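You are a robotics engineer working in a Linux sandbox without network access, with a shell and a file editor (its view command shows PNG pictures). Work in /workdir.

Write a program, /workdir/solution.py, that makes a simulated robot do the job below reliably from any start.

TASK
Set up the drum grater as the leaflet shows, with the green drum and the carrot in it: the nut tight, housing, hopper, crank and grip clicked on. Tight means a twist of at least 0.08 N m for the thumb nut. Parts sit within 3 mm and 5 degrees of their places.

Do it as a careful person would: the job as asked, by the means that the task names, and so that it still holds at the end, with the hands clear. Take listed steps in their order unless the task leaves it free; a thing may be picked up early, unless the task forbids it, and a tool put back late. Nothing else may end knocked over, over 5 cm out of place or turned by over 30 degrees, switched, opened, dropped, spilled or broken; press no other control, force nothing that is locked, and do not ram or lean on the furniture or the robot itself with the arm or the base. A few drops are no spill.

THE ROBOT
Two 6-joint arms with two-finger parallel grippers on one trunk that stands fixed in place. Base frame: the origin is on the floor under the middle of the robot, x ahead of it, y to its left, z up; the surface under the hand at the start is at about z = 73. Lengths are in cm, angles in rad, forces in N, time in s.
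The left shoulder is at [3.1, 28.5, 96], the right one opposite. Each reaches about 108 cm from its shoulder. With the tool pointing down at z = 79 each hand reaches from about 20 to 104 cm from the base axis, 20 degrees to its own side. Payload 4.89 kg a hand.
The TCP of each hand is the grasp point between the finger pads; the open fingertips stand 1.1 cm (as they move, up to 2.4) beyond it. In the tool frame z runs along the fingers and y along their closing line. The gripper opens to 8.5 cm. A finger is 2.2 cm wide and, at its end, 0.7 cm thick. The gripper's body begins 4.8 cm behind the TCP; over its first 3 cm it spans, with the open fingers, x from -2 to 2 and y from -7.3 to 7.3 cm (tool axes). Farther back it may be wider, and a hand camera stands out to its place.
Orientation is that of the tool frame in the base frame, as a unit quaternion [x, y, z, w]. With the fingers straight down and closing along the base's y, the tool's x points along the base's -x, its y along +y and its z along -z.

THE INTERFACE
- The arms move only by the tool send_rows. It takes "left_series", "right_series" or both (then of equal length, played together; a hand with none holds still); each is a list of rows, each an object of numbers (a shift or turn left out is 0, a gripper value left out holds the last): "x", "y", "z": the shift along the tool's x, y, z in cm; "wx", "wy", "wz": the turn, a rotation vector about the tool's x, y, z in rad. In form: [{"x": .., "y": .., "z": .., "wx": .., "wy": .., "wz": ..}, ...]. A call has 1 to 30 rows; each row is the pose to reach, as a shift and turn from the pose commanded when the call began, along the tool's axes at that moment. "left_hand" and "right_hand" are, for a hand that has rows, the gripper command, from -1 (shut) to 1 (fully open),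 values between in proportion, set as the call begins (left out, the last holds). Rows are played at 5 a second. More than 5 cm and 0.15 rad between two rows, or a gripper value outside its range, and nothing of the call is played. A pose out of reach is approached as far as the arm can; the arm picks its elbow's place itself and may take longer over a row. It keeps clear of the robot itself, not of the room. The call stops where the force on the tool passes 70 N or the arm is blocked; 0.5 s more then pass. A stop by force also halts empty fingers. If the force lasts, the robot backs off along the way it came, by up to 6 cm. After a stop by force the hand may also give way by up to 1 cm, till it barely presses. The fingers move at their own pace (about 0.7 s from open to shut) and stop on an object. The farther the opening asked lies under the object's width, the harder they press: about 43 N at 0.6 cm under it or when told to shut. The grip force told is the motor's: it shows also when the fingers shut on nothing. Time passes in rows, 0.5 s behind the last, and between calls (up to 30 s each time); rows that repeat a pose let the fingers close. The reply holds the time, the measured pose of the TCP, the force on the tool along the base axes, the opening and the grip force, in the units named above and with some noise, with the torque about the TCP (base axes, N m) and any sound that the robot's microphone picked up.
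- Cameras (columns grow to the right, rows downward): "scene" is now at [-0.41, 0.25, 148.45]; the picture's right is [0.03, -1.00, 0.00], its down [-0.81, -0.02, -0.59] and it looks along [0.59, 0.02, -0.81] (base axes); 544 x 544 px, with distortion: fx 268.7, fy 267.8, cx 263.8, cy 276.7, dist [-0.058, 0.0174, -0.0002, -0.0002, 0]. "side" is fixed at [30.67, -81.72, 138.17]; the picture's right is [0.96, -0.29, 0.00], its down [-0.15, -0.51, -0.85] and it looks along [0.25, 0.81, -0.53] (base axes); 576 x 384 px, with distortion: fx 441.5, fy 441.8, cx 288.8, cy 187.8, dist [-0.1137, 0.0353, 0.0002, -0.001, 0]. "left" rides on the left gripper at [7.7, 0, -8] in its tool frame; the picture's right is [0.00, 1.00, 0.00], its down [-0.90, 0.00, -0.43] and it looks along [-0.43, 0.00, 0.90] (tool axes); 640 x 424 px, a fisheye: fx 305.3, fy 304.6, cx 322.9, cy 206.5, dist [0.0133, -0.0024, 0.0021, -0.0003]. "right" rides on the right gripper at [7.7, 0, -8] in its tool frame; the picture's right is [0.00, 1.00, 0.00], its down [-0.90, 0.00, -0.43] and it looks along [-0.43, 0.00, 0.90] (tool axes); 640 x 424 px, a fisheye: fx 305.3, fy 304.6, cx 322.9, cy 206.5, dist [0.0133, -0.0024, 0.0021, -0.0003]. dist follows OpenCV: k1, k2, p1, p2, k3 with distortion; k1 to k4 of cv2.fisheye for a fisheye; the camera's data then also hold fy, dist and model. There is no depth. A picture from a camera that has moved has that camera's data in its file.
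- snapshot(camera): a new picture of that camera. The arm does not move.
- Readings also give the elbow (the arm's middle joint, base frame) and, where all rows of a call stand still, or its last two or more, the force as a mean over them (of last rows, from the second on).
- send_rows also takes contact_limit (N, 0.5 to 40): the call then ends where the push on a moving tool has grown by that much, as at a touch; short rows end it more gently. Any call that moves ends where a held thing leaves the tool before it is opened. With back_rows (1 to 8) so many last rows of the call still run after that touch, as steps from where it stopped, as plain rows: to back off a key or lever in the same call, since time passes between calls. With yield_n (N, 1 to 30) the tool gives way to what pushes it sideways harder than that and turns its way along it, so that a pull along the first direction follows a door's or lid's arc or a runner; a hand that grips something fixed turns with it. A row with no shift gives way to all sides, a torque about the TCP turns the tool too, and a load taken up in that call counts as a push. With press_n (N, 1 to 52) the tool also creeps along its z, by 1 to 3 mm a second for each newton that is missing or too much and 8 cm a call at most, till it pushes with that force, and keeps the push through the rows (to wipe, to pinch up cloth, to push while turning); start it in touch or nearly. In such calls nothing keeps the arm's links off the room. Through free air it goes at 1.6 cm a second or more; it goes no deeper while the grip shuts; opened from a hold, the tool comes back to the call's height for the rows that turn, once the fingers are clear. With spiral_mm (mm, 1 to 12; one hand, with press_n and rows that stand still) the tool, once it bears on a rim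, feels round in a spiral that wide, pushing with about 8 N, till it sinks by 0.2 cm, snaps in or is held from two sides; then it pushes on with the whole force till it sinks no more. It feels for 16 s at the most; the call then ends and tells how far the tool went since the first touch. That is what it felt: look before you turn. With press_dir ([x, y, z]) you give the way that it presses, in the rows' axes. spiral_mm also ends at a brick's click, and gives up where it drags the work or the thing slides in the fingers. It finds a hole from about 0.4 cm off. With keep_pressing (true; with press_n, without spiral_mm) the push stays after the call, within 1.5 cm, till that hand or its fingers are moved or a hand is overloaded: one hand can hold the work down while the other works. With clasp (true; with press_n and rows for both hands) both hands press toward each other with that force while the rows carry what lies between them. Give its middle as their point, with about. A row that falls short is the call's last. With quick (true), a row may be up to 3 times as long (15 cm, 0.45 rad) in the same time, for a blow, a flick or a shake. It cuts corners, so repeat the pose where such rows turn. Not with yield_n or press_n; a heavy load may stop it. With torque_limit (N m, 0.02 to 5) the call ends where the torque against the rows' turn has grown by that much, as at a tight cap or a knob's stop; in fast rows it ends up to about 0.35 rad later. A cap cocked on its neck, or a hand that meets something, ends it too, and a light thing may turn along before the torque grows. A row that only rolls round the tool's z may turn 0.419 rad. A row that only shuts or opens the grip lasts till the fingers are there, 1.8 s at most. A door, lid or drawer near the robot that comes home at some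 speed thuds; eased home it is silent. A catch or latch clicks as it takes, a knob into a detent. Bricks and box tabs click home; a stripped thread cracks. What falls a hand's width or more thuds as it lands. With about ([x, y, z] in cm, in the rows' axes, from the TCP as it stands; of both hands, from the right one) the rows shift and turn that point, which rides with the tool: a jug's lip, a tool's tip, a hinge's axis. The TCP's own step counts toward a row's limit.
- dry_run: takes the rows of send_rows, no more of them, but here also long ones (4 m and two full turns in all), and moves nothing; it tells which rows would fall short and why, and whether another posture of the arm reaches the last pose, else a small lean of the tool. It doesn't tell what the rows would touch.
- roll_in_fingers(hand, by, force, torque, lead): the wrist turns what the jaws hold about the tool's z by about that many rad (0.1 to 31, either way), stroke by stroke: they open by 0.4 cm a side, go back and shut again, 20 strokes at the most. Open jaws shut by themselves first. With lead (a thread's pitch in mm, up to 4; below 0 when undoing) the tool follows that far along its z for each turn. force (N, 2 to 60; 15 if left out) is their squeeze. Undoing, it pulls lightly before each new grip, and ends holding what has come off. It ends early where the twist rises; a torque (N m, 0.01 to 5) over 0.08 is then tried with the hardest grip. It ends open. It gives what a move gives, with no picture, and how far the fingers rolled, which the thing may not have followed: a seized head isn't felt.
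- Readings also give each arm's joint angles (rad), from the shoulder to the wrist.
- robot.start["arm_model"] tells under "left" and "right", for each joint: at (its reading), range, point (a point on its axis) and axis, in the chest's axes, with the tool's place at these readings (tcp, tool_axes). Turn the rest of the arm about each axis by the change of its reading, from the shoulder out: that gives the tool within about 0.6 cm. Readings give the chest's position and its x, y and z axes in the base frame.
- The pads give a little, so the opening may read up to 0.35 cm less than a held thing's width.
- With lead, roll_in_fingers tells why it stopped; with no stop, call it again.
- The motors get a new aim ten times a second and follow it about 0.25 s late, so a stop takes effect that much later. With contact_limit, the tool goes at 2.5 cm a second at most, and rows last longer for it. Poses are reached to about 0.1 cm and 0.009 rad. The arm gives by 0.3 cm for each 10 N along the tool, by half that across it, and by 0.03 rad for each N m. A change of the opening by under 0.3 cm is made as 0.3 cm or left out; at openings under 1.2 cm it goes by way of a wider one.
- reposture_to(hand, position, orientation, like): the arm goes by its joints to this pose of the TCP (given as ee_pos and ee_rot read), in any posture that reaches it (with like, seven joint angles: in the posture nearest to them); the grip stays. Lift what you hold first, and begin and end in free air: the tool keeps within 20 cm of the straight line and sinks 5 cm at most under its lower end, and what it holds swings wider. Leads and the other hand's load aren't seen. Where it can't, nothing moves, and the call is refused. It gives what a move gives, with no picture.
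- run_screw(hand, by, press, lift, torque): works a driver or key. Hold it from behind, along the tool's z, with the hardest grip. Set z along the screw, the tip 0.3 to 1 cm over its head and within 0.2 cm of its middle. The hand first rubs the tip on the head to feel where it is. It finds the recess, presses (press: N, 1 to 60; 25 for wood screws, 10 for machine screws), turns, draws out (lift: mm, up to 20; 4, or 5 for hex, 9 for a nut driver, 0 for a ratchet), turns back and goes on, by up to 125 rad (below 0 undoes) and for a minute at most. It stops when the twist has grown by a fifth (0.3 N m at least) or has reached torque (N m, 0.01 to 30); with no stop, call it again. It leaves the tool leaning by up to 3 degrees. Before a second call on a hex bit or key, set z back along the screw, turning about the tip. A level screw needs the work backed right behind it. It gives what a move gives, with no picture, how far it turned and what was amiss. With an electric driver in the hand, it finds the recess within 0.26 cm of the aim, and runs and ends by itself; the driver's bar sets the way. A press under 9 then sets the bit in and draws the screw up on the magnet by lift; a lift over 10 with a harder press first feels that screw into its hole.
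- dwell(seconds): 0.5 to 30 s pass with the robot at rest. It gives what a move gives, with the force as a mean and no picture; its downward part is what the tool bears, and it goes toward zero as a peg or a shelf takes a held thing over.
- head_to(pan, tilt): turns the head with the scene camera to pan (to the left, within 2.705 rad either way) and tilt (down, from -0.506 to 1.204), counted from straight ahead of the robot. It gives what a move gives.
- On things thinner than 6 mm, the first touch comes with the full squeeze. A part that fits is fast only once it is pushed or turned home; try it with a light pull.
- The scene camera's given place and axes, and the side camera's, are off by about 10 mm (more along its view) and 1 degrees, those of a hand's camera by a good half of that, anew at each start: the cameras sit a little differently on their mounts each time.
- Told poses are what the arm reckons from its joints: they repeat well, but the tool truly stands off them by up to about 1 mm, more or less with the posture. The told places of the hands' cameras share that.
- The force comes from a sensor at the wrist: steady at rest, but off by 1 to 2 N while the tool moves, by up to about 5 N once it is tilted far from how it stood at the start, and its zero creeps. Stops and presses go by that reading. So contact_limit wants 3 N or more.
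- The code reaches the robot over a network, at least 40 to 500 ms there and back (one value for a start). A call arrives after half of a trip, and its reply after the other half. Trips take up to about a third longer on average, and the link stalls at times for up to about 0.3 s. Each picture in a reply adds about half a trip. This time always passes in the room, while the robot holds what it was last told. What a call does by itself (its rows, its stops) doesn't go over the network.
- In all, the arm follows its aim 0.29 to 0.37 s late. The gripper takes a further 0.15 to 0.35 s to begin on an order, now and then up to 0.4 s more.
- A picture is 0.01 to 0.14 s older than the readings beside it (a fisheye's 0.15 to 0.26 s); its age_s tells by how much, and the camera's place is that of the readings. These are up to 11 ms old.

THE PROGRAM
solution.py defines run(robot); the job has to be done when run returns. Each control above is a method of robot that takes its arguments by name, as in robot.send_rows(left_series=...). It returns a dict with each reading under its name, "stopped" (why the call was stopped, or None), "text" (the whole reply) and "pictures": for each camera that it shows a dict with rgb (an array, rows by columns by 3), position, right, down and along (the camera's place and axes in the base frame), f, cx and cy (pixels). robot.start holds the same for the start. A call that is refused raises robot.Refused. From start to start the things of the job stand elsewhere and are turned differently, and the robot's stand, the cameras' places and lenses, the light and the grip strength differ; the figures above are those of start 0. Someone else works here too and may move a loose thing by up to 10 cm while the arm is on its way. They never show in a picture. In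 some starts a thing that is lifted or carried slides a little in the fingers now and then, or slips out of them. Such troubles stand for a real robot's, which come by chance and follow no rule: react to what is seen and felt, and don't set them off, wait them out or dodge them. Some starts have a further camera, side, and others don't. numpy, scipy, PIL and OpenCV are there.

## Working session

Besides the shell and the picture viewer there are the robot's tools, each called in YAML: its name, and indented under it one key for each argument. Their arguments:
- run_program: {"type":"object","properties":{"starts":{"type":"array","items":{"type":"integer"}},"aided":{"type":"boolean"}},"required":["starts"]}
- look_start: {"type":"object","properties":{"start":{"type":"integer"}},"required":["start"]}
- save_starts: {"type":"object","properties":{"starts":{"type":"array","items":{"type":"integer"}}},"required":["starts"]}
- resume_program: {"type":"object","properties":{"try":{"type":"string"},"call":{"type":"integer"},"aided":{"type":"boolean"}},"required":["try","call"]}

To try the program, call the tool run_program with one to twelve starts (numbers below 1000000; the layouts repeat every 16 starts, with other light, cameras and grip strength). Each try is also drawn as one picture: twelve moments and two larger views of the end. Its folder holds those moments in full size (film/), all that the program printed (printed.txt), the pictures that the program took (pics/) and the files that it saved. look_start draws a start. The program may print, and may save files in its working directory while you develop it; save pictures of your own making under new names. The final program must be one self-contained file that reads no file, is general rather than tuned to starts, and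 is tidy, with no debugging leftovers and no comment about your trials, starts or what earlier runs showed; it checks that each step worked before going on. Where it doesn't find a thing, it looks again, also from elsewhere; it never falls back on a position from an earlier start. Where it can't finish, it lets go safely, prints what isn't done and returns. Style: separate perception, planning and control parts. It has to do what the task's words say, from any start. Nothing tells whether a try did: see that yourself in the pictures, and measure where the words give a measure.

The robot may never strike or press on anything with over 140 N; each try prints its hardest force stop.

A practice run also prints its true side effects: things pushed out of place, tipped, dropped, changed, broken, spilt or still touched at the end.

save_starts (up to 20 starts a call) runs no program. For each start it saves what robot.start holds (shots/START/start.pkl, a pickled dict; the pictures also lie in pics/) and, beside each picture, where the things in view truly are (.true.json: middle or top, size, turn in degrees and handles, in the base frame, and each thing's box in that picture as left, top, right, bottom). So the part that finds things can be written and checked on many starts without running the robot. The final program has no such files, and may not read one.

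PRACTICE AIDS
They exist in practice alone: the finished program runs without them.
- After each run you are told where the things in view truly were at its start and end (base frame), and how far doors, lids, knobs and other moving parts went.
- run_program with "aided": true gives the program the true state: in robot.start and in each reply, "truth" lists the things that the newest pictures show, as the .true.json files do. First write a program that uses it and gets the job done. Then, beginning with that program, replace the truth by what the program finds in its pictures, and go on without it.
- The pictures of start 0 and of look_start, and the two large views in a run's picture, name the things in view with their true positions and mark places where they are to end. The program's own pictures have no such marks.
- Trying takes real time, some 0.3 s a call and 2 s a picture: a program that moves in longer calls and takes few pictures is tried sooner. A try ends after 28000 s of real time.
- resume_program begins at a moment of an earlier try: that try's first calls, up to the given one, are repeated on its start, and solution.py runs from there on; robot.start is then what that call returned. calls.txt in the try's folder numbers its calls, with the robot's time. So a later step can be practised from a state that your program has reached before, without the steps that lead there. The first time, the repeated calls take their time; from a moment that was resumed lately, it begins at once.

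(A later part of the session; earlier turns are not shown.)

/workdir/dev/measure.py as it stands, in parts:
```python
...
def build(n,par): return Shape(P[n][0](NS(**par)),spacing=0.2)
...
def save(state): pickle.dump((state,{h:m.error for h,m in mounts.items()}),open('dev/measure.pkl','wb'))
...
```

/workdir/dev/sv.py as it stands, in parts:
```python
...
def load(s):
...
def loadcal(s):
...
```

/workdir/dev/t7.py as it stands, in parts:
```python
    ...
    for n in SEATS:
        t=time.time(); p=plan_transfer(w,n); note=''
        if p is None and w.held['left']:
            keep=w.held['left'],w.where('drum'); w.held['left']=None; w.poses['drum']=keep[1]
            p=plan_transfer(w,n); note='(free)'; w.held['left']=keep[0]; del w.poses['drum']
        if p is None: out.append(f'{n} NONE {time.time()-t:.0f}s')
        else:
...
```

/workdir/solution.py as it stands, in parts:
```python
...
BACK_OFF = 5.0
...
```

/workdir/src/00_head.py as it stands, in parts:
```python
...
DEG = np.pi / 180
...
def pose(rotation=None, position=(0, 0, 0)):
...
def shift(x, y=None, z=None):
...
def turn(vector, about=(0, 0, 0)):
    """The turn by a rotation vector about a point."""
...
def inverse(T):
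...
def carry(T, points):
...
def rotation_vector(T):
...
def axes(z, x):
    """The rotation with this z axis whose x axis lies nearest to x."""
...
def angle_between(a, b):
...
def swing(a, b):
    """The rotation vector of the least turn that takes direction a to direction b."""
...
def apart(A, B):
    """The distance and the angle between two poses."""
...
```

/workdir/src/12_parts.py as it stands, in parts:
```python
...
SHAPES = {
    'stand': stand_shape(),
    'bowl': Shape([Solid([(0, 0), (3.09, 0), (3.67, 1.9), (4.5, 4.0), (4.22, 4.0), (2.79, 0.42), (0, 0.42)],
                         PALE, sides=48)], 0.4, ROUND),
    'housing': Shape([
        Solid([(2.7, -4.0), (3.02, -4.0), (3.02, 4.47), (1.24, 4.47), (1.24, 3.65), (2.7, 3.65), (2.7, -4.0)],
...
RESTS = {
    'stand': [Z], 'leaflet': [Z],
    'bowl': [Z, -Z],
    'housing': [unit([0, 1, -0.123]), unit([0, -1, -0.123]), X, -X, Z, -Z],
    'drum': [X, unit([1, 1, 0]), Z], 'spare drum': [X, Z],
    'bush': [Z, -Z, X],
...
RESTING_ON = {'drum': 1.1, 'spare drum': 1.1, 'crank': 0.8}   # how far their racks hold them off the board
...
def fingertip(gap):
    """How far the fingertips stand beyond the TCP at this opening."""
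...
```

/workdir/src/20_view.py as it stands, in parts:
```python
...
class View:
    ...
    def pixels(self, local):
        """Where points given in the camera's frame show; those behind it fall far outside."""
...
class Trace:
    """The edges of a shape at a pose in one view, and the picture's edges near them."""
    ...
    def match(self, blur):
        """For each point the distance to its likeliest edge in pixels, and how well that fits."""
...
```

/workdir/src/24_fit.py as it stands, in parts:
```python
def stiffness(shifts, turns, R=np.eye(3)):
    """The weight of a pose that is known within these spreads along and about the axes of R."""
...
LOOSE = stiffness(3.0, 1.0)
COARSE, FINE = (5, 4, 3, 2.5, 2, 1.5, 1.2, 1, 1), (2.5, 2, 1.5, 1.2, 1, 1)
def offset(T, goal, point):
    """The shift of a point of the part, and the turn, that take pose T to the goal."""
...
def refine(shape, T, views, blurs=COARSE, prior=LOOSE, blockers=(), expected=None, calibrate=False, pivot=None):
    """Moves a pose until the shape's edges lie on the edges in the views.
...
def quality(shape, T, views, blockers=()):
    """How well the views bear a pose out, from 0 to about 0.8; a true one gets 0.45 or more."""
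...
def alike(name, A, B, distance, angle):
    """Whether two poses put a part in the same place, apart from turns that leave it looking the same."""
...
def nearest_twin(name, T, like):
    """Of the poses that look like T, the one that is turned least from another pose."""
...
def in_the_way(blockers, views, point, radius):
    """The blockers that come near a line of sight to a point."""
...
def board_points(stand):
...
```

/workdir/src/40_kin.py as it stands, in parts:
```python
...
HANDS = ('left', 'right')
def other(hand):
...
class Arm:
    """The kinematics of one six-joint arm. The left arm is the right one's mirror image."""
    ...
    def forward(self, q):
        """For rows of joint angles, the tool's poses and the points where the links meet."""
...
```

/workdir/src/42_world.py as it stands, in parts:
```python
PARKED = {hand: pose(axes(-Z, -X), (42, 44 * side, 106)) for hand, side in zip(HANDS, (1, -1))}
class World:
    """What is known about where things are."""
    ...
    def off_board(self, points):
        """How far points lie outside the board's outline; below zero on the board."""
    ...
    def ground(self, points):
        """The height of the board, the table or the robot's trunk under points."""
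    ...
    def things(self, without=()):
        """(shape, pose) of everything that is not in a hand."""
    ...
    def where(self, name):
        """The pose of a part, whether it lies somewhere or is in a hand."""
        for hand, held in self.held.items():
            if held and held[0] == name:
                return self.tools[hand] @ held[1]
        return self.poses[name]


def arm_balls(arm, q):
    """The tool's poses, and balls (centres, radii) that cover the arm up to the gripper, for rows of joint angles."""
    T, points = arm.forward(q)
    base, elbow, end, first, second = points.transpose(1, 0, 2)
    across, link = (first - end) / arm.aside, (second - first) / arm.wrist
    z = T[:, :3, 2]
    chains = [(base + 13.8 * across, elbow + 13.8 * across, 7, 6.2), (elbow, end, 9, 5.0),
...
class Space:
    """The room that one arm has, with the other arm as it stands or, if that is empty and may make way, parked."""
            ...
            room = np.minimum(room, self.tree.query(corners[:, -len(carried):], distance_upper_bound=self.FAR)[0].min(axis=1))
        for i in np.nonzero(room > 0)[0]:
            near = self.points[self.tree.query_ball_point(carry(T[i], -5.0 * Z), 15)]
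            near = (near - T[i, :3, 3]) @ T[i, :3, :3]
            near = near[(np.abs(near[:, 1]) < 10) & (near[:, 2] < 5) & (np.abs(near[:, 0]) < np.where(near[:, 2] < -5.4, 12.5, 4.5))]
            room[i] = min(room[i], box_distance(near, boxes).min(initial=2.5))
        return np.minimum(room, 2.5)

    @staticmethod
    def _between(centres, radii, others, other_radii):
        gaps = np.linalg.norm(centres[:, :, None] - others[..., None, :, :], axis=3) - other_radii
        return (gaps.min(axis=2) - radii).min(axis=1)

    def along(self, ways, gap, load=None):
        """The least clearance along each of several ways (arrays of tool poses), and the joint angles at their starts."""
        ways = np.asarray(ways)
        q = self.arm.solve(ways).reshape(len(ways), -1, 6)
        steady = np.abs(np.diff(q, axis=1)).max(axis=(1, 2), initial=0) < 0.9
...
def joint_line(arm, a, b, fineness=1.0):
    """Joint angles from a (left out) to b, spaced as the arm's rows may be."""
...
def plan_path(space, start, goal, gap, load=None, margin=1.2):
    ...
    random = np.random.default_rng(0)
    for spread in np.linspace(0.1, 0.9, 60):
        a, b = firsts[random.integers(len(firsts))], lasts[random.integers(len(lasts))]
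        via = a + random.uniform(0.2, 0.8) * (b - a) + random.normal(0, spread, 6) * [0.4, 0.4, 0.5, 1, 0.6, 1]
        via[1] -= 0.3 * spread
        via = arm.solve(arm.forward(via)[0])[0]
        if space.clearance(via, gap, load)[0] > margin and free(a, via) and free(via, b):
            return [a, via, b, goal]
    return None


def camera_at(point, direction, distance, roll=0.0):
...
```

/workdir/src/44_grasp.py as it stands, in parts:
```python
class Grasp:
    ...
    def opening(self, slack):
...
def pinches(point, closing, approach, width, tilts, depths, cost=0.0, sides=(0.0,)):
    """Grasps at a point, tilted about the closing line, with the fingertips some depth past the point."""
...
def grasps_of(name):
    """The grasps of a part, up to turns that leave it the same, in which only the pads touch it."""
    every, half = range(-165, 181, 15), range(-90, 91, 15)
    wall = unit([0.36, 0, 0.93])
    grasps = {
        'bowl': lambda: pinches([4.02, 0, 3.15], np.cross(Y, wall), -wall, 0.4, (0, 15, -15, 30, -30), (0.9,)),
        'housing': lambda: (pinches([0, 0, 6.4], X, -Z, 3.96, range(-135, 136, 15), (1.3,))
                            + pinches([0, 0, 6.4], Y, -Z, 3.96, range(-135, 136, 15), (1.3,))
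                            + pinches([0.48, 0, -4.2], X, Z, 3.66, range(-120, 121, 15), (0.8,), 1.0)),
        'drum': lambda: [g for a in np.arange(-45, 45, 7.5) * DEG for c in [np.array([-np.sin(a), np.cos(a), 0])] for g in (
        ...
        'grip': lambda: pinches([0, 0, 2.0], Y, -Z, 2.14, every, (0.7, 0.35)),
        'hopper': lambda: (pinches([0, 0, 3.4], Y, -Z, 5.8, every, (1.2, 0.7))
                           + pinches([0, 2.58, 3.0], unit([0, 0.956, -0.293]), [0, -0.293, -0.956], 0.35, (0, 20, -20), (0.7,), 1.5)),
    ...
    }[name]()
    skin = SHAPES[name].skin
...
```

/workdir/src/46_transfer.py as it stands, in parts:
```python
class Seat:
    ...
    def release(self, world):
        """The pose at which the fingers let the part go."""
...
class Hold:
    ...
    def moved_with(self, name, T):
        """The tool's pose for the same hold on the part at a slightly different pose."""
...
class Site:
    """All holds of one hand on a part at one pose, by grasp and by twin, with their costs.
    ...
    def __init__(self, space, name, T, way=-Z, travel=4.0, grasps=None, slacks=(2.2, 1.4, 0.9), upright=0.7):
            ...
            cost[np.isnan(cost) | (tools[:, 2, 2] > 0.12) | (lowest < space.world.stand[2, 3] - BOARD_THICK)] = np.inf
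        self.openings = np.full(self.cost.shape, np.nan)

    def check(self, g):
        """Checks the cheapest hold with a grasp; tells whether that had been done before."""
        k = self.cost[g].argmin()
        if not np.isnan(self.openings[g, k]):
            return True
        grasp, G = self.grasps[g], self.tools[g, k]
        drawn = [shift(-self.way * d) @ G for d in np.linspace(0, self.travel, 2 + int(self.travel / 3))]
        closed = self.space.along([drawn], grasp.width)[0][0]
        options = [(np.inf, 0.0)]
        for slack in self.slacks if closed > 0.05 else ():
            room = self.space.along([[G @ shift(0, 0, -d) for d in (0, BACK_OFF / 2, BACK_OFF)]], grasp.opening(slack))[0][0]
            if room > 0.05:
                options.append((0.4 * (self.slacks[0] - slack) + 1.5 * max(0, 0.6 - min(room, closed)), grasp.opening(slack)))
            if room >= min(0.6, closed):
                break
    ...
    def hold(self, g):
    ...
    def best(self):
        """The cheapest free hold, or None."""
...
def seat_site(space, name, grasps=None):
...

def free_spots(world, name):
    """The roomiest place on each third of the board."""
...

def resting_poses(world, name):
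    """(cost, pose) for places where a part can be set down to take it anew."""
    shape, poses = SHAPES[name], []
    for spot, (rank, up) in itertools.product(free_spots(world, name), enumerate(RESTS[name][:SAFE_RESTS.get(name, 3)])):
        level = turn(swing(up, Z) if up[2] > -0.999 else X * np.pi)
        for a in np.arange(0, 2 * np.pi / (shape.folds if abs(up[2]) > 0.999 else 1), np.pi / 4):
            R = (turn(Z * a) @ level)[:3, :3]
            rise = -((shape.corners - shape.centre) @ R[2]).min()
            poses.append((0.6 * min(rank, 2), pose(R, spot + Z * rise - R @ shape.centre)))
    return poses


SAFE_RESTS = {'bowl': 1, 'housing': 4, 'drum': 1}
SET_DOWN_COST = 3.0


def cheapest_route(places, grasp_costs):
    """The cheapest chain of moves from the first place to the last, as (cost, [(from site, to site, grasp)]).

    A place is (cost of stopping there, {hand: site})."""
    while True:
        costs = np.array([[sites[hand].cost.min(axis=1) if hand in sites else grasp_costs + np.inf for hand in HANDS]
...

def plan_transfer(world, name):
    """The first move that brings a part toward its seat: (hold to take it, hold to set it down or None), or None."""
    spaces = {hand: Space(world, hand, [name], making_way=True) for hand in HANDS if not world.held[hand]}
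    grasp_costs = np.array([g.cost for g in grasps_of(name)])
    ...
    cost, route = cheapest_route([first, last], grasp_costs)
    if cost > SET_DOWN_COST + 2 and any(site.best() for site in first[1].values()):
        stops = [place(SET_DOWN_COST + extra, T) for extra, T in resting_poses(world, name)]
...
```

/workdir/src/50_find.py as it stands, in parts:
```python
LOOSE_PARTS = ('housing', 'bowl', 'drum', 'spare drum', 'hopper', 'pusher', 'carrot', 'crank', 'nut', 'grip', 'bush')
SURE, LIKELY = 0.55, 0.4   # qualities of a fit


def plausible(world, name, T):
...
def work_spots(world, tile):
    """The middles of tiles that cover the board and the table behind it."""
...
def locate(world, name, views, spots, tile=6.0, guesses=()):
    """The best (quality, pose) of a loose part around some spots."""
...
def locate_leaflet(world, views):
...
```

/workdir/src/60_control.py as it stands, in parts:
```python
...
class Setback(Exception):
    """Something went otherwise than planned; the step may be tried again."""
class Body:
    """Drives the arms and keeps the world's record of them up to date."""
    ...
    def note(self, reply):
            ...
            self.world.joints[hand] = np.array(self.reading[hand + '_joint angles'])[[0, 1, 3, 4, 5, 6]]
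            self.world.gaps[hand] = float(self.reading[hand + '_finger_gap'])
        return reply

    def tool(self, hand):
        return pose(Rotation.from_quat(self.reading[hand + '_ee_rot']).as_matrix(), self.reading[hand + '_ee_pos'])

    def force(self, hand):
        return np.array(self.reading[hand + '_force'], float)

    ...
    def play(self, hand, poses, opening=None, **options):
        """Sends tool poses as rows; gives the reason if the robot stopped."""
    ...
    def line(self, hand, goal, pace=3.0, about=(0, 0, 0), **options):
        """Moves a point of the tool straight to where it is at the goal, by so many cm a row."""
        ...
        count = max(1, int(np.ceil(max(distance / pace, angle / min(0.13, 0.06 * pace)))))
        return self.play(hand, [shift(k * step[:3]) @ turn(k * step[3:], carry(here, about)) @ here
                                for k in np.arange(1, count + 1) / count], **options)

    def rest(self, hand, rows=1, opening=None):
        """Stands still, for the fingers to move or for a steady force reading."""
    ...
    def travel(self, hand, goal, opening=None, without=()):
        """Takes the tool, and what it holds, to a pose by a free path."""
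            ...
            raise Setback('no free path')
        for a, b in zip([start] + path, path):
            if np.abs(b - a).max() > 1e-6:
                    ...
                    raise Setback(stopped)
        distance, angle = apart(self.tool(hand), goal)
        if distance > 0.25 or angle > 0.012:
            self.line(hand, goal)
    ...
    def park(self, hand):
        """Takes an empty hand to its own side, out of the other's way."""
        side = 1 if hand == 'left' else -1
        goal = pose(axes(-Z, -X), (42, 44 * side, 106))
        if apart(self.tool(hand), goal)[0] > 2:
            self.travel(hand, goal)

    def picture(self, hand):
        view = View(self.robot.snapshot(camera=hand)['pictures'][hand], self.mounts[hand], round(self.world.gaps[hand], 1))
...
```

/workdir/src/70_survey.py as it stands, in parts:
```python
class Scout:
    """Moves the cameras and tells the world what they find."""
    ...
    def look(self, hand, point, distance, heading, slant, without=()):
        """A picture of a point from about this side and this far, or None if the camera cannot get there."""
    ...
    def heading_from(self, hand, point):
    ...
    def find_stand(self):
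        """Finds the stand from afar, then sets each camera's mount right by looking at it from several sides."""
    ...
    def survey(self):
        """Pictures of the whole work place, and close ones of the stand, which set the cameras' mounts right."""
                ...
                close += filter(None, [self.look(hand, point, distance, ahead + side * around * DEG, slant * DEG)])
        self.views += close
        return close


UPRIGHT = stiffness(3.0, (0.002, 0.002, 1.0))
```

```bash
cd /workdir && python3 - <<'E'
p='src/46_transfer.py'; s=open(p).read()
s=s.replace('''        self.openings = np.full(self.cost.shape, np.nan)

    def check(self, g):
        """Checks the cheapest hold with a grasp; tells whether that had been done before."""
        k = self.cost[g].argmin()
        if not np.isnan(self.openings[g, k]):
            return True
        grasp, G = self.grasps[g], self.tools[g, k]
''','''        self.openings = np.full(self.cost.shape, np.nan)

    def check(self, g):
        """Checks the cheapest hold with a grasp; tells whether that had been done before."""
        if np.isnan(self.openings[g]).all():
            self.cost[g, self.space.fingers_blocked(self.tools[g], self.grasps[g].width)] = np.inf
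        k = self.cost[g].argmin()
        if not np.isnan(self.openings[g, k]):
            return True
        if np.isinf(self.cost[g, k]):
            return False
        grasp, G = self.grasps[g], self.tools[g, k]
''')
s=s.replace("""                options.append((0.4 * (self.slacks[0] - slack) + 1.5 * max(0, 0.6 - min(room, closed)), grasp.opening(slack)))
""","""                tightness = np.interp(min(room, closed), (0.05, 0.2, 0.6), (2.0, 0.6, 0))
                options.append((0.4 * (self.slacks[0] - slack) + tightness, grasp.opening(slack)))
""")
a=s.index('def free_spots'); b=s.index('SAFE_RESTS = ')
s=s[:a]+'''def resting_poses(world, name):
    """(cost, pose) for ways to set a part down, at the roomiest place on each third of the board."""
    shape, poses = SHAPES[name], []
    tree = cKDTree(np.concatenate([carry(T, thing.skin)[:, :2] for thing, T in world.things([name])]))
    spots = board_points(world.stand)
    room = np.minimum(np.minimum(tree.query(spots[:, :2])[0], 1 - world.off_board(spots)), 10)
    merit = room - 0.05 * np.hypot(spots[:, 0] - 55, spots[:, 1])
    spots = [spots[third[merit[third].argmax()]] for third in np.array_split(np.arange(len(spots)), 3)]
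    for spot, (rank, up) in itertools.product(spots, enumerate(RESTS[name][:SAFE_RESTS.get(name, 3)])):
        level = turn(swing(up, Z) if up[2] > -0.999 else X * np.pi)
        for a in np.arange(0, 2 * np.pi / (shape.folds if abs(up[2]) > 0.999 else 1), np.pi / 4):
            R = (turn(Z * a) @ level)[:3, :3]
            rise = -((shape.corners - shape.centre) @ R[2]).min()
            T = pose(R, spot + Z * rise - R @ shape.centre)
            outline = carry(T, shape.corners)
            if tree.query(outline[:, :2])[0].min() > 1.5 and world.off_board(outline).max() < -0.5:
                poses.append((0.6 * min(rank, 2), T))
    return poses


'''+s[b:]
s=s.replace('''def plan_transfer(world, name):
    """The first move that brings a part toward its seat: (hold to take it, hold to set it down or None), or None."""
''','''def plan_transfer(world, name, stopping=True):
    """The cost of bringing a part to its seat, the hold to take it by, and the hold to set it down by first, if any."""
''')
s=s.replace("    if cost > SET_DOWN_COST + 2 and any(","    if stopping and cost > SET_DOWN_COST + 2 and any(")
s=s.replace("""        return None
    take, leave, g = route[0]
    return take.hold(g), leave.hold(g) if len(route) > 1 else None""","""        return cost, None, None
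    take, leave, g = route[0]
    return cost, take.hold(g), leave.hold(g) if len(route) > 1 else None""")
open(p,'w').write(s)

p='src/42_world.py'; s=open(p).read()
s=s.replace('''    @staticmethod
    def _between(''','''    def fingers_blocked(self, tools, gap):
        """A quick test that finds most of the tool poses in which a finger lies in something."""
        cores = np.array(list(itertools.product((-0.72, 0.72), (gap / 2 + 0.38, -gap / 2 - 0.38),
                                                fingertip(gap) - np.array([0.38, 1.4, 3.0]))))
        cores = cores @ tools[:, :3, :3].transpose(0, 2, 1) + tools[:, None, :3, 3]
        room = np.minimum(self.tree.query(cores, distance_upper_bound=1)[0], cores[..., 2] - self.world.ground(cores))
        return room.min(axis=1) < 0.42

    @staticmethod
    def _between(''')
open(p,'w').write(s)

p='src/44_grasp.py'; s=open(p).read()
a=s.index("        'housing': lambda"); b=s.index("        'hopper': lambda")
s=s[:a]+'''        'housing': lambda: ([g for c in (X, Y) for z in (6.4, 5.0) for g in
                             pinches([0, 0, z], c, -Z, 3.96, range(-135, 136, 15), (1.3, 0.7), 0.2 * (6.4 - z))]
                            + pinches([0.48, 0, -4.2], X, Z, 3.66, range(-120, 121, 15), (0.8,), 1.0)
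                            + [g for c in (Y, Z) for x in (-3.3, 3.65) for g in
                               pinches([x, 0, 0], c, -X * np.sign(x), 6.04, range(-90, 91, 30), (1.0,), 1.0)]),
        'drum': lambda: [g for a in np.arange(-45, 45, 7.5) * DEG for c in [np.array([-np.sin(a), np.cos(a), 0])] for g in (
            pinches([0, 0, -0.2], c, np.cross(c, Z), 5.76, (0,), (1.3,))
            + pinches([0, 0, 0.45], c, Z, 5.76, (0, 30, -30, 60, -60), (0.45,), 0.8, (0, 0.6, -0.6))
            + pinches([0, 0, 4.5], c, np.cross(c, Z), 5.18, (0, 30, -30), (1.0,), 1.0))],
        'bush': lambda: (pinches([0, 0, 1.3], Y, -Z, 3.18, every, (0.26,), 0, (0, 0.7, -0.7))
                         + pinches([0, 0, 1.2], Y, -Z, 3.18, every, (0.7,), 0.3)
                         + pinches([0, 0, 0.8], Z, -X, 1.59, (0,), (0.9,), 1.0)),
        'crank': lambda: (pinches([0, 0, 0.65], Y, -Z, 1.96, every, (0.42, 0.2), 0, (0, 0.7, -0.7))
                          + pinches([3.4, 0, 0.35], Y, -Z, 0.98, every, (0.2,), 1.5)
                          + pinches([3.4, 0, 0.35], Z, -Y, 0.7, every, (0.4,), 1.5)),
        'nut': lambda: (pinches([0, 0, 0.7], Y, -Z, 2.84, every, (0.4, 0.2), 0, (0, 0.7, -0.7))
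                        + pinches([0, 0, 0.87], Z, -X, 1.75, (0,), (0.9,), 1.0)),
        'grip': lambda: pinches([0, 0, 2.0], Y, -Z, 2.14, every, (0.7, 0.35)),
'''+s[b:]
open(p,'w').write(s)
s=open('dev/t7.py').read()
s=s.replace("p=plan_transfer(w,n); note=''","p=plan_transfer(w,n,not w.held['left']); note=''").replace("if p is None and w.held['left']","if p[0]>3.5 and w.held['left']").replace("if p is None: out","if p[1] is None: out")
open('dev/t7.py','w').write(s)
E
export OPENBLAS_NUM_THREADS=1; timeout 500 python3 dev/t7.py 0 1 2 3 4 5 6 > /tmp/a.txt 2>&1 & timeout 500 python3 dev/t7.py 8 11 12 13 14 15 > /tmp/b.txt 2>&1; wait; cat /tmp/a.txt /tmp/b.txt
```

```text
bowl 10; housing 236; drum 408; bush 190; crank 306; nut 282; grip 96; hopper 98; carrot 122; pusher 92; 
0 bowl c0.2 l0/21/21 0s | housing c4.7 r90/8/7>r30/67/30 1s | drum c0.7 l0/5/0 1s | bush c2.4 r60/3/33 2s | crank c1.4 r15/15/75 1s | nut(free) c1.5 r0/0/90 4s | grip c1.7 r60/31/30 1s | hopper c0.1 l15/16/15 0s | carrot c8.7 l120/59/30>r30/60/30 9s | pusher c6.0 l90/1/0>r30/60/30 4s
1 bowl c0.2 r0/21/21 0s | housing c4.5 r75/22/22>r45/52/45 1s | drum c0.8 l0/12/30 1s | bush c1.5 r0/3/90 4s | crank c1.4 r0/1/90 1s | nut c1.1 r0/1/90 0s | grip c1.1 r60/28/30 2s | hopper c0.1 r0/0/0 0s | carrot c1.7 l0/1/0 6s | pusher c0.4 l0/0/0 1s
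2 bowl c0.2 l0/21/21 0s | housing c4.7 r105/7/8>r30/67/30 1s | drum c0.7 l0/3/0 1s | bush c2.0 r15/15/83 3s | crank c1.4 r15/15/75 1s | nut(free) c1.2 r0/0/90 2s | grip c1.1 r60/28/30 1s | hopper c0.1 r0/0/0 0s | carrot c1.6 l0/0/0 6s | pusher c0.4 l0/0/0 1s
3 bowl c0.2 l15/26/26 0s | housing c1.5 r45/53/45 0s | drum c0.7 l0/2/0 1s | bush c1.4 r0/2/90 3s | crank c1.2 r0/2/90 1s | nut c1.2 r0/1/90 1s | grip c2.3 r60/27/30 2s | hopper c0.2 r15/5/15 0s | carrot c1.6 l0/1/0 10s | pusher c0.4 l0/2/0 2s
4 bowl c0.2 r0/21/21 0s | housing c4.9 l90/8/7>l30/67/30 1s | drum c0.7 l0/3/0 1s | bush c2.8 r45/46/45 3s | crank c1.4 r15/16/75 1s | nut c1.3 r0/1/90 0s | grip c0.9 r60/23/30 1s | hopper c0.1 r0/0/0 0s | carrot c1.6 l0/0/0 10s | pusher c0.4 l0/0/0 1s
5 bowl c0.2 l15/25/26 0s | housing c11.2 l120/13/23>r30/60/30>l45/45/45 0s | drum c0.7 l0/4/30 0s | bush c2.5 r30/29/75 1s | crank NONE 1s | nut(free) c5.5 r30/31/75 5s | grip(free) c5.5 r105/18/17>r60/28/33 6s | hopper c0.3 r30/30/30 0s | carrot c1.7 l0/0/0 6s | pusher c0.4 l0/0/0 1s
6 bowl c0.2 l0/21/21 0s | housing c6.7 r60/31/60>r60/30/60 1s | drum c0.7 l0/1/0 1s | bush c1.3 r0/3/90 3s | crank c1.2 r0/2/90 0s | nut(free) c1.1 r0/1/90 4s | grip c1.3 r60/27/30 1s | hopper c0.8 r15/15/15 1s | carrot c9.5 l90/15/0>r30/60/30 5s | pusher c0.7 l15/15/15 1s
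bowl 10; housing 236; drum 408; bush 190; crank 306; nut 282; grip 96; hopper 98; carrot 122; pusher 92; 
8 bowl c0.2 l0/21/21 0s | housing c4.8 r90/7/7>r30/67/30 1s | drum c0.7 l0/1/0 1s | bush c1.2 r0/1/90 3s | crank c2.0 r15/16/75 0s | nut c1.0 r0/0/90 0s | grip c1.2 r60/29/30 1s | hopper c0.2 r15/8/15 0s | carrot c7.2 r90/2/0>r30/60/30 10s | pusher c5.9 l90/2/0>l30/60/30 4s
11 bowl c0.2 l0/21/21 0s | housing c6.8 l60/34/60>r60/30/60 0s | drum c0.7 l0/2/0 1s | bush c1.6 r0/0/90 3s | crank c1.4 r15/15/75 1s | nut c1.4 r0/1/90 1s | grip c1.2 r60/27/30 1s | hopper c0.2 r0/1/0 0s | carrot c9.8 r75/22/15>r30/60/30 6s | pusher c0.4 l0/0/0 1s
12 bowl c0.2 l0/21/21 0s | housing c5.1 r90/8/7>r30/67/30 1s | drum c0.7 l0/3/0 1s | bush c1.6 r0/2/90 3s | crank c1.4 r15/16/75 0s | nut c1.2 r0/0/90 0s | grip c2.1 r60/29/30 1s | hopper c0.1 l0/0/0 0s | carrot c1.6 l0/0/0 5s | pusher c5.9 l90/2/0>l30/60/30 3s
13 bowl c0.2 l0/21/21 0s | housing c6.4 l60/31/60>r60/30/60 1s | drum c0.7 l0/2/0 1s | bush c1.4 r0/3/90 3s | crank c1.3 r0/2/90 1s | nut c1.2 r0/1/90 1s | grip c1.2 r60/28/30 1s | hopper c0.6 r0/0/0 1s | carrot c7.6 l90/4/0>l30/60/30 5s | pusher c6.9 l90/49/0>l30/60/30 3s
14 bowl c0.2 l0/21/21 0s | housing c6.3 r30/51/30>l60/30/60 1s | drum c0.7 l0/6/30 1s | bush(free) c2.6 r0/1/90 6s | crank c1.2 r0/2/90 1s | nut c1.2 r0/1/90 0s | grip(free) c5.4 r105/18/17>r60/28/30 6s | hopper c0.1 r0/0/0 0s | carrot c14.3 l180/1/0>l120/60/30>r30/60/30 10s | pusher c0.4 r0/0/0 1s
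15 bowl c0.2 l15/25/26 0s | housing c4.7 r90/8/7>r30/67/30 1s | drum c0.7 l0/0/0 1s | bush c1.5 r0/2/90 3s | crank c1.4 r0/2/90 0s | nut c1.3 r0/1/90 0s | grip c1.3 r60/28/30 1s | hopper c0.2 r15/2/15 0s | carrot c1.6 l0/0/0 8s | pusher c0.3 l0/1/0 1s
```

```bash
cd /workdir
python3 - <<'E'
p='src/60_control.py'; s=open(p).read()
s=s.replace("""            self.world.gaps[hand] = float(self.reading[hand + '_finger_gap'])
        return reply

    def tool(self, hand):
        return pose(Rotation.from_quat(self.reading[hand + '_ee_rot']).as_matrix(), self.reading[hand + '_ee_pos'])
""","""            self.world.gaps[hand] = float(self.reading[hand + '_finger_gap'])
            self.world.tools[hand] = pose(Rotation.from_quat(self.reading[hand + '_ee_rot']).as_matrix(),
                                          self.reading[hand + '_ee_pos'])
        return reply

    def tool(self, hand):
        return self.world.tools[hand]
""")
s=s.replace("""        return self.play(hand, [shift(k * step[:3]) @ turn(k * step[3:], carry(here, about)) @ here
                                for k in np.arange(1, count + 1) / count], **options)
""","""        return self.play(hand, [shift(k * step[:3]) @ turn(k * step[3:], carry(here, about)) @ here
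                                for k in np.minimum(1, np.arange(1, count + 2) / count)], **options)
""")
a=s.index("        for a, b in zip([start] + path, path):"); b=s.index("        distance, angle = apart(self.tool(hand), goal)\n        if distance > 0.25")
s=s[:a]+'''        q = np.concatenate([joint_line(arm, a, b) for a, b in zip([start] + path, path)] + [[end]])
        stopped = self.play(hand, arm.forward(q)[0], opening)
        if stopped:
            raise Setback(stopped)
'''+s[b:]
s=s.replace("""        side = 1 if hand == 'left' else -1
        goal = pose(axes(-Z, -X), (42, 44 * side, 106))
        if apart(self.tool(hand), goal)[0] > 2:
            self.travel(hand, goal)
""","""        if not self.world.held[hand] and apart(self.tool(hand), PARKED[hand])[0] > 2:
            self.travel(hand, PARKED[hand])
""")
s=s.replace('''    def picture(self, hand):''','''    def press(self, hand, way, force, rows=5, **options):
        """Pushes along a direction with a set force."""
        direction = [float(c) for c in way @ self.tool(hand)[:3, :3]]
        return self.play(hand, [self.tool(hand)] * rows, press_n=force, press_dir=direction, **options)

    def picture(self, hand):''')
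open(p,'w').write(s)

p='src/70_survey.py'; s=open(p).read()
s=s.replace("""        self.views += close
        return close


UPRIGHT = stiffness(3.0, (0.002, 0.002, 1.0))
""",'''        self.views += close
        stand = refine(SHAPES['stand'], world.stand, self.views[:2] + close,
                       (10, 8, 6, 5, 4, 3, 3, 2, 2, 1.5, 1.5, 1, 1, 1), UPRIGHT, calibrate=True)
        world.poses['stand'] = refine(SHAPES['stand'], stand, self.views, FINE, UPRIGHT, calibrate=True)

    def take_stock(self):
        """Finds the leaflet and all loose parts."""
        world = self.world
        fit, T = locate_leaflet(world, self.views)
        if fit > LIKELY:
            world.poses['leaflet'] = T
        for name in LOOSE_PARTS:
            fit, T = locate(world, name, self.views, work_spots(world, 6.0))
            if fit > LIKELY:
                world.poses[name] = T
                if name in RESTING_ON:
                    world.poses[name.split()[-1] + ' rack:' + name] = rack_under(world, name)

    def hunt(self, name, around=None):
        """Searches for a part in new pictures: near where it was last, then everywhere."""
        world = self.world
        world.poses.pop(name, None)
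        everywhere = work_spots(world, 6.0)
        rounds = [[carry(world.stand, np.array([x, y, 0.0])) for x in xs for y in (-13, 11)] for xs in ((-33, -12, 8, 29), (-42, -22, -2, 18, 36))]
        if around is not None:
            rounds.insert(0, [around + np.array([x, y, 0]) for x, y in ((-5, 6), (-5, -6), (6, 0))])
        for n, points in enumerate(rounds):
            views = []
            for point in points:
                free = [hand for hand in HANDS if not world.held[hand]]
                hand = min(free, key=lambda h: -point[1] * world.arms[h].mirror[1] * -1)
                self.body.park(other(hand))
                point = np.array([*point[:2], world.stand[2, 3]])
                views += filter(None, [self.look(hand, point, 27, self.heading_from(hand, point) + 0.5 * (n % 2), 15 * DEG)])
            spots = everywhere[np.linalg.norm(everywhere[:, None] - np.array(points)[:, :2], axis=2).min(axis=1) < 18]
            fit, T = locate(world, name, views, spots)
            if fit > SURE or fit > LIKELY and n:
                world.poses[name] = T
                return
        raise Setback(f'the {name} is not to be seen')

    def examine(self, hand, name):
        """Measures a loose part from nearby. If it is not there any more, it is searched for."""
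        world, shape = self.world, SHAPES[name]
        T = world.poses[name]
        middle = carry(T, shape.centre)
        heading = self.heading_from(hand, middle)
        self.body.park(other(hand))
        views = [self.look(hand, middle, 15 + 0.6 * shape.radius, heading + side * 50 * DEG, 32 * DEG) for side in (-1, 1)]
        views = [view for view in views if view]
        fit, found = locate(world, name, views, [middle[:2]], 3.0, [T, T @ turn(X * np.pi, shape.centre)])
        if fit < LIKELY:
            self.hunt(name, middle)
            raise Setback(f'the {name} was moved')
        world.poses[name] = measure_lying(world, name, found, views)
        return views

    def confirm(self, name, views):
        """Checks by the last of some views that a loose part is still in its place, and measures it by all."""
        world, shape = self.world, SHAPES[name]
        T = world.poses[name]
        blockers = in_the_way(world.blockers(name), views, carry(T, shape.centre), shape.radius)
        seen = refine(shape, T, views[-1:], FINE, stiffness(0.1, 0.02), blockers)
        if quality(shape, seen, views[-1:], blockers) < 0.3 or not alike(name, T, seen, 0.35, 8 * DEG):
            raise Setback(f'the {name} was moved')
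        world.poses[name] = measure_lying(world, name, T, views)

    def measure_held(self, hand, views):
        """Measures how the part lies in the fingers; gives the quality of the fit."""
        world = self.world
        name, expected = world.held[hand]
        shape, tool = SHAPES[name], self.body.tool(hand)
        prior = stiffness((0.12, 0.05, 0.12), (0.012, 0.04, 0.012), tool[:3, :3])
        blockers = in_the_way(world.blockers(name), views, tool[:3, 3], shape.radius)
        T = refine(shape, tool @ expected, views, COARSE, prior, blockers, pivot=inverse(expected)[:3, 3])
        world.held[hand] = name, inverse(tool) @ T
        return quality(shape, T, views, blockers)

    def measure_fitted(self, name, views, prior=None, expected=None, pivot=None):
        """Measures a part of the grater anew; gives the quality of the fit."""
        world, shape = self.world, SHAPES[name]
        T = world.where(name)
        blockers = in_the_way(world.blockers(name), views, carry(T, shape.centre), shape.radius)
        T = refine(shape, T, views, COARSE[2:], stiffness(0.1, 0.006) if prior is None else prior, blockers, expected, pivot=pivot)
        world.put(name, T)
        return quality(shape, T, views, blockers)
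''')
s=s.replace("key=lambda h: -point[1] * world.arms[h].mirror[1] * -1)","key=lambda h: point[1] * world.arms[h].mirror[1])")
open(p,'w').write(s)

p='src/42_world.py'; s=open(p).read()
s=s.replace('''        return self.poses[name]
''','''        return self.poses[name]

    def put(self, name, T):
        for hand, held in self.held.items():
            if held and held[0] == name:
                self.held[hand] = name, inverse(self.tools[hand]) @ T
                return
        self.poses[name] = T
''')
open(p,'w').write(s)

p='src/50_find.py'; s=open(p).read()
s=s.replace('''SURE, LIKELY = 0.55, 0.4   # qualities of a fit
''','''SURE, LIKELY = 0.55, 0.4   # qualities of a fit
UPRIGHT = stiffness(3.0, (0.002, 0.002, 1.0))
''')
s+='''

def measure_lying(world, name, T, views):
    """The exact pose of a loose part. One that is seen to stand about upright is taken to stand level."""
    shape = SHAPES[name]
    blockers = in_the_way(world.blockers(name), views, carry(T, shape.centre), shape.radius)
    T = refine(shape, T, views, FINE, LOOSE, blockers)
    up = T[:3, 2] * np.sign(T[2, 2])
    if angle_between(up, Z) < 4 * DEG:
        T = refine(shape, turn(swing(up, Z), carry(T, shape.centre)) @ T, views, FINE[2:], UPRIGHT, blockers)
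    return T


def rack_under(world, name):
    """The pose of the rack that a drum or the crank lies on."""
    T = world.poses[name]
    return pose(axes(Z, T[:3, 0] if name == 'crank' else np.cross(T[:3, 2], Z)), [*T[:2, 3], world.stand[2, 3]])
'''
open(p,'w').write(s)
E
cat > src/80_work.py <<'E'


class Worker:
    """Takes parts, sets them down and puts them in their seats."""

    def __init__(self, body, scout):
        self.body, self.scout, self.world = body, scout, body.world

    def grip(self, hand, name, grasp):
        """Shuts the fingers and checks that they stop at the part's width."""
        self.body.rest(hand, 3, opening=0)
        if abs(self.world.gaps[hand] - grasp.width + 0.1) > 0.4:
            raise Setback(f'the fingers missed the {name}')
        self.world.held[hand] = name, inverse(self.body.tool(hand)) @ self.world.poses.pop(name)

    def pick(self, name, hold, views):
        body, world, hand = self.body, self.world, hold.hand
        body.travel(hand, hold.tool @ shift(0, 0, -BACK_OFF), hold.opening)
        self.scout.confirm(name, views + [body.picture(hand)])
        tool = hold.moved_with(name, world.poses[name])
        body.line(hand, tool @ shift(0, 0, 1 - BACK_OFF))
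        if body.line(hand, tool, 0.5, contact_limit=8):
            raise Setback(f'the fingers met something at the {name}')
        self.grip(hand, name, hold.grasp)
        if body.line(hand, shift(0, 0, 4) @ body.tool(hand), 1.5):
            raise Setback(f'the {name} could not be lifted')
        self.scout.measure_held(hand, [body.picture(hand)])

    def let_go(self, hand, opening):
        body, world = self.body, self.world
        name, grasp = world.held[hand]
        world.poses[name], world.held[hand] = body.tool(hand) @ grasp, None
        body.rest(hand, 3, opening)
        body.line(hand, body.tool(hand) @ shift(0, 0, -BACK_OFF), 1.5)

    def tool_for(self, hand, T, like):
        """The tool's pose that puts the held part at a pose, turned as nearly as can be like another."""
        name, grasp = self.world.held[hand]
        return nearest_twin(name, T, like @ grasp) @ inverse(grasp)

    def set_down(self, hold):
        body, hand = self.body, hold.hand
        body.travel(hand, shift(0, 0, 4) @ hold.tool)
        self.scout.measure_held(hand, [body.picture(hand)])
        tool = self.tool_for(hand, hold.part, hold.tool)
        body.line(hand, shift(0, 0, 0.6) @ tool, 1.5)
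        body.line(hand, shift(0, 0, -0.6) @ tool, 0.08, contact_limit=4)
        self.let_go(hand, hold.opening)

    def fetch(self, name):
        """Gets a part into a hand, held so that it can go to its seat; gives the hand."""
        world = self.world
        for _ in range(5):
            cost, take, leave = plan_transfer(world, name, stopping=not world.held['left'])
            if world.held['left'] and cost > 3.5:
                self.release_drum()
                cost, take, leave = plan_transfer(world, name)
            hand = take.hand if take else 'left' if world.poses[name][1, 3] > 0 else 'right'
            planned = world.poses[name]
            views = self.scout.examine(hand, name)
            if not take or not alike(name, planned, world.poses[name], 0.4, 5 * DEG):
                cost, take, leave = plan_transfer(world, name, stopping=not world.held['left'])
            if not take:
                raise Setback(f'no way to take the {name}')
            self.body.park(other(take.hand))
            self.pick(name, take, views)
            if not leave:
                return take.hand, take.grasp
            self.set_down(leave)
        raise Setback(f'the {name} cannot be held as its seat needs it')

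    def release_drum(self):
        self.let_go('left', 7.5)

    def hold_drum(self):
        """Takes the drum, which lies in the housing, by its flange."""
        body, world = self.body, self.world
        if world.held['left']:
            return
        space = Space(world, 'left', ['drum'])
        hold = Site(space, 'drum', world.poses['drum'], X, 0.0, grasps_of('drum')).best()
        body.travel('left', hold.tool @ shift(0, 0, -BACK_OFF), hold.opening)
        body.line('left', hold.tool, 0.5, contact_limit=8)
        self.grip('left', 'drum', hold.grasp)

    def line_up(self, hand, name, grasp):
        """Brings the held part before its seat, measuring both; gives the hold at the seat."""
        body, world, scout, seat = self.body, self.world, self.scout, SEATS[name]
        hold = seat_site(Space(world, hand, making_way=True), name, [grasp]).best()
        if not hold:
            raise Setback(f'no way to bring the {name} to its seat')
        views = []
        for back in (3.0, 0.0):
            way = seat.way(world)
            goal = shift(-way * (seat.lead + STANDOFF + back)) @ self.tool_for(hand, seat.release(world), hold.tool)
            if views:
                body.line(hand, goal, 1.5)
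            else:
                body.travel(hand, goal)
            views.append(body.picture(hand))
            scout.measure_held(hand, views[-1:])
            self.measure_base(name, views)
        return hold

    def measure_base(self, name, views):
        world, scout, base = self.world, self.scout, SEATS[name].base
        scout.measure_fitted('stand' if base == 'stand' else 'housing', views)
        if base in ('drum', 'crank'):
            home = SEATS['drum'].home(world)
            expected = nearest_twin('bush', home, world.where('drum'))
            scout.measure_fitted('drum', views, stiffness((0.15, 0.15, 0.03), (0.003, 0.003, 0.1), home[:3, :3]), expected, Z * 11.0)
        if base == 'crank':
            scout.measure_fitted('crank', views, stiffness(0.1, (0.01, 0.01, 0.1), home[:3, :3]))

    def short_of(self, hand, name):
        """How far the held part still is from where it is to be let go, along its way."""
        seat = SEATS[name]
        return float((seat.release(self.world) - self.world.where(name))[:3, 3] @ seat.way(self.world))

    def insert(self, hand, name, hold):
        body, world, seat = self.body, self.world, SEATS[name]
        way, tool = seat.way(world), self.tool_for(hand, seat.release(world), hold.tool)
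        body.line(hand, shift(-way * (seat.lead + 0.3)) @ tool, 1.0)
        body.rest(hand, 2)
        stopped = body.line(hand, shift(-way * max(seat.lead - 0.8, 0)) @ tool, 0.1, contact_limit=5)
        print(name, 'entry', stopped, self.short_of(hand, name))
        if stopped and self.short_of(hand, name) > 0.3:
            body.press(hand, way, 8, 3, spiral_mm=4)
            print(name, 'spiral', self.short_of(hand, name))
        if not seat.drop:
            stopped = body.line(hand, shift(way * (self.short_of(hand, name) + 0.3)) @ body.tool(hand), 0.2, contact_limit=8)
            print(name, 'in', stopped, self.short_of(hand, name))
            body.rest(hand, 2)
        if seat.clicks:
            body.press(hand, way, 32, 8)
            print(name, 'pressed', self.short_of(hand, name))

    def inspect(self, name):
        body, world, scout = self.body, self.world, self.scout
        hand = 'right'
        middle = carry(world.where(name), SHAPES[name].centre)
        if name == 'drum':
            middle = carry(world.where(name), Z * 10.0)
        if not world.held['left']:
            body.park('left')
        ahead = np.arctan2(world.stand[1, 1], world.stand[0, 1])
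        views = [scout.look(hand, middle, 17, ahead + a * DEG, s * DEG) for a, s in ((10, 55), (75, 55))]
        views = [v for v in views if v]
        fit = scout.measure_fitted(name, views, stiffness(0.3, 0.05))
        home = SEATS[name].home(world)
        T = nearest_twin(name, world.where(name), home)
        print(name, 'inspected', fit, (inverse(home) @ T)[:3, 3], rotation_vector(inverse(home) @ T) / DEG)

    def fit(self, name):
        hand, grasp = self.fetch(name)
        if SEATS[name].base in ('drum', 'crank'):
            self.hold_drum()
        hold = self.line_up(hand, name, grasp)
        self.insert(hand, name, hold)
        if name != 'drum':
            self.let_go(hand, hold.opening)
        self.inspect(name)
E
cat > dev/run_dev.py <<'E'


# ---- development harness
import pickle,time,os,sys,traceback
from PIL import Image
np.set_printoptions(precision=3,suppress=True,linewidth=200)
LOG=open('log.txt','w'); _print=print; IMS=[]
def print(*a):
    LOG.write(' '.join(f'{x:.3f}' if isinstance(x,float) else str(x) for x in a)+'\n'); LOG.flush()
def overlay(view,items,sz=320,pad=25):
    tr=[Trace(s,T,view,3,b) for s,T,b in items]
    px=np.concatenate([t.pixels for t in tr])
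    if len(px)==0: return np.zeros((sz,sz,3),np.uint8)
    centre=(px.min(0)+px.max(0))/2; half=(px.max(0)-px.min(0)).max()/2+pad
    k=sz/(2*half); M=np.array([[k,0,sz/2-k*centre[0]],[0,k,sz/2-k*centre[1]]])
    im=cv2.warpAffine(view.rgb,M,(sz,sz),flags=cv2.INTER_CUBIC)
    for t in tr:
        g,f=t.match(1.0)
        for p,q in zip(t.pixels@M[:,:2].T+M[:,2],f):
            cv2.circle(im,(int(p[0]*16),int(p[1]*16)),14,(0,255,0) if q>.25 else (0,90,255),-1,cv2.LINE_AA,4)
    return im[::-1,::-1].copy()
class Proxy:
    def __init__(s,robot): s.r=robot; s.n=0; s.start=robot.start; s.Refused=robot.Refused; s.raw=[]
    def __getattr__(s,k):
        f=getattr(s.r,k)
        def call(**kw):
            r=f(**kw); s.n+=1
            if k=='snapshot':
                s.raw.append((s.n,kw['camera'],r['pictures'][kw['camera']],W.gaps.get(kw['camera']))); print(f'  #{s.n} pic',kw['camera']); return r
            h='left' if ('left_series' in kw or kw.get('hand')=='left') else 'right'
            opts={a:(np.round(b,2) if not isinstance(b,str) else b) for a,b in kw.items() if 'series' not in a}
            R=W.stand[:3,:3] if 'stand' in W.poses else np.eye(3)
            rows=len(kw.get(h+'_series',[]))
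            known={'t','stopped','text','pictures','chest position','chest axes','head pan, tilt','truth'}
            extra={a:b for a,b in r.items() if a not in known and not a.startswith(('left_','right_'))}
            print(f'  #{s.n} t{r["t"]:.0f} {k if k!="send_rows" else ""} {h[0]}{rows}',' '.join(f'{a}={b}' for a,b in opts.items()),'F',np.round(np.array(r[h+'_force'])@R,1),'M',np.round(np.array(r[h+'_wrist_torque'])@R,2),'gap',r[h+'_finger_gap'],r['stopped'] or '',extra or '')
            if os.path.exists('/workdir/dev/TEXT') and (r['stopped'] or len(opts)>1 or k!='send_rows'): print('     ',[l for l in r['text'].split('\n') if not l.startswith(('left_','right_','chest','head','t:'))])
            return r
        return call
def hook(cls,name,after):
    f=getattr(cls,name)
    def g(self,*a,**k):
        before={n:W.where(n) for n in list(W.poses)+[h[0] for h in W.held.values() if h]}
        r=f(self,*a,**k); after(r,before,*a,**k); return r
    setattr(cls,name,g)
def show(label,name,views,before):
    T=W.where(name); B=nearest_twin(name,before[name],T) if name in before else T; R=W.stand[:3,:3]
    d=offset(B,T,SHAPES[name].centre); bl=in_the_way(W.blockers(name),views,T[:3,3],SHAPES[name].radius+3)
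    print(f' {label} {name} im{len(IMS)} q',round(float(quality(SHAPES[name],T,views,bl)),2),'moved',d[:3]@R,(d[3:]@R/DEG).round(1),'at',carry(inverse(W.stand),T[:3,3]).round(2))
    for v in views:
        im=overlay(v,[(SHAPES[name],T,bl)]); cv2.putText(im,f'{len(IMS)} {label} {name}',(3,14),0,.5,(255,255,0),1,cv2.LINE_AA); IMS.append(im)
hook(Scout,'examine',lambda r,b,hand,name:show('examine',name,r,b))
hook(Scout,'confirm',lambda r,b,name,views:show('confirm',name,views[-1:],b))
hook(Scout,'measure_held',lambda r,b,hand,views:show('held',W.held[hand][0],views,b))
hook(Scout,'measure_fitted',lambda r,b,name,views,*a,**k:show('fitted',name,views[-2:] if len(a)==1 else views[-1:],b))
def checkpoint(tag,proxy,body):
    print(f'== {tag} after call {proxy.n}')
    pickle.dump(dict(world=W,mounts={h:m.error for h,m in body.mounts.items()},n=proxy.n),open(f'ck_{tag}.pkl','wb'))
def finish(proxy,body):
    pickle.dump(dict(raw=proxy.raw,mounts={h:m.error for h,m in body.mounts.items()}),open('raw.pkl','wb'))
    for k in range(0,len(IMS),24):
        ims=IMS[k:k+24]; S=np.zeros((320*-(-len(ims)//6),1920,3),np.uint8)
        for i,m in enumerate(ims): S[i//6*320:i//6*320+320,i%6*320:i%6*320+320]=m
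        Image.fromarray(S).save(f'ov{k//24}.png')
def world_state(w): return dict(w.__dict__,arms={h:a.__dict__ for h,a in w.arms.items()})
def checkpoint(tag,proxy,body):
    print(f'== {tag} after call {proxy.n}')
    pickle.dump(dict(world=world_state(W),mounts={h:m.error for h,m in body.mounts.items()},n=proxy.n),open(f'ck_{tag}.pkl','wb'))
def restore(path,proxy):
    D=pickle.load(open(path,'rb')); w=World.__new__(World); w.__dict__.update(D['world']); arms={}
    for h,d in w.arms.items(): arms[h]=Arm.__new__(Arm); arms[h].__dict__.update(d)
    w.arms=arms; body=Body(proxy,w); proxy.n=D['n']
    for h in HANDS: body.mounts[h].error=D['mounts'][h]
    return w,body
def run(robot):
    global W
    proxy=Proxy(robot); t0=time.time()
    if RESUME: W,body=restore(RESUME,proxy)
    else: W=World(robot.start); body=Body(proxy,W)
    scout=Scout(body); worker=Worker(body,scout)
    try:
        if not RESUME:
            scout.find_stand(); scout.survey(); scout.take_stock()
        for name in TODO:
            checkpoint(name,proxy,body); worker.fit(name)
        checkpoint('end',proxy,body)
    except Exception:
        print(traceback.format_exc()); _print(traceback.format_exc()[-400:])
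    finally:
        finish(proxy,body); _print('real',round(time.time()-t0),'cpu',round(time.process_time()))
E
cat > dev/mk.sh <<'E'
#!/bin/bash
# usage: mk.sh "bowl housing" [resume checkpoint]
cd /workdir; echo "TODO='$1'.split(); RESUME='$2'" > /tmp/cfg.py; shift; shift; dev/build.sh dev/run_dev.py /tmp/cfg.py "$@"
E
chmod +x dev/mk.sh; touch dev/TEXT; dev/mk.sh "bowl housing drum"
```

```text
(no output)
```

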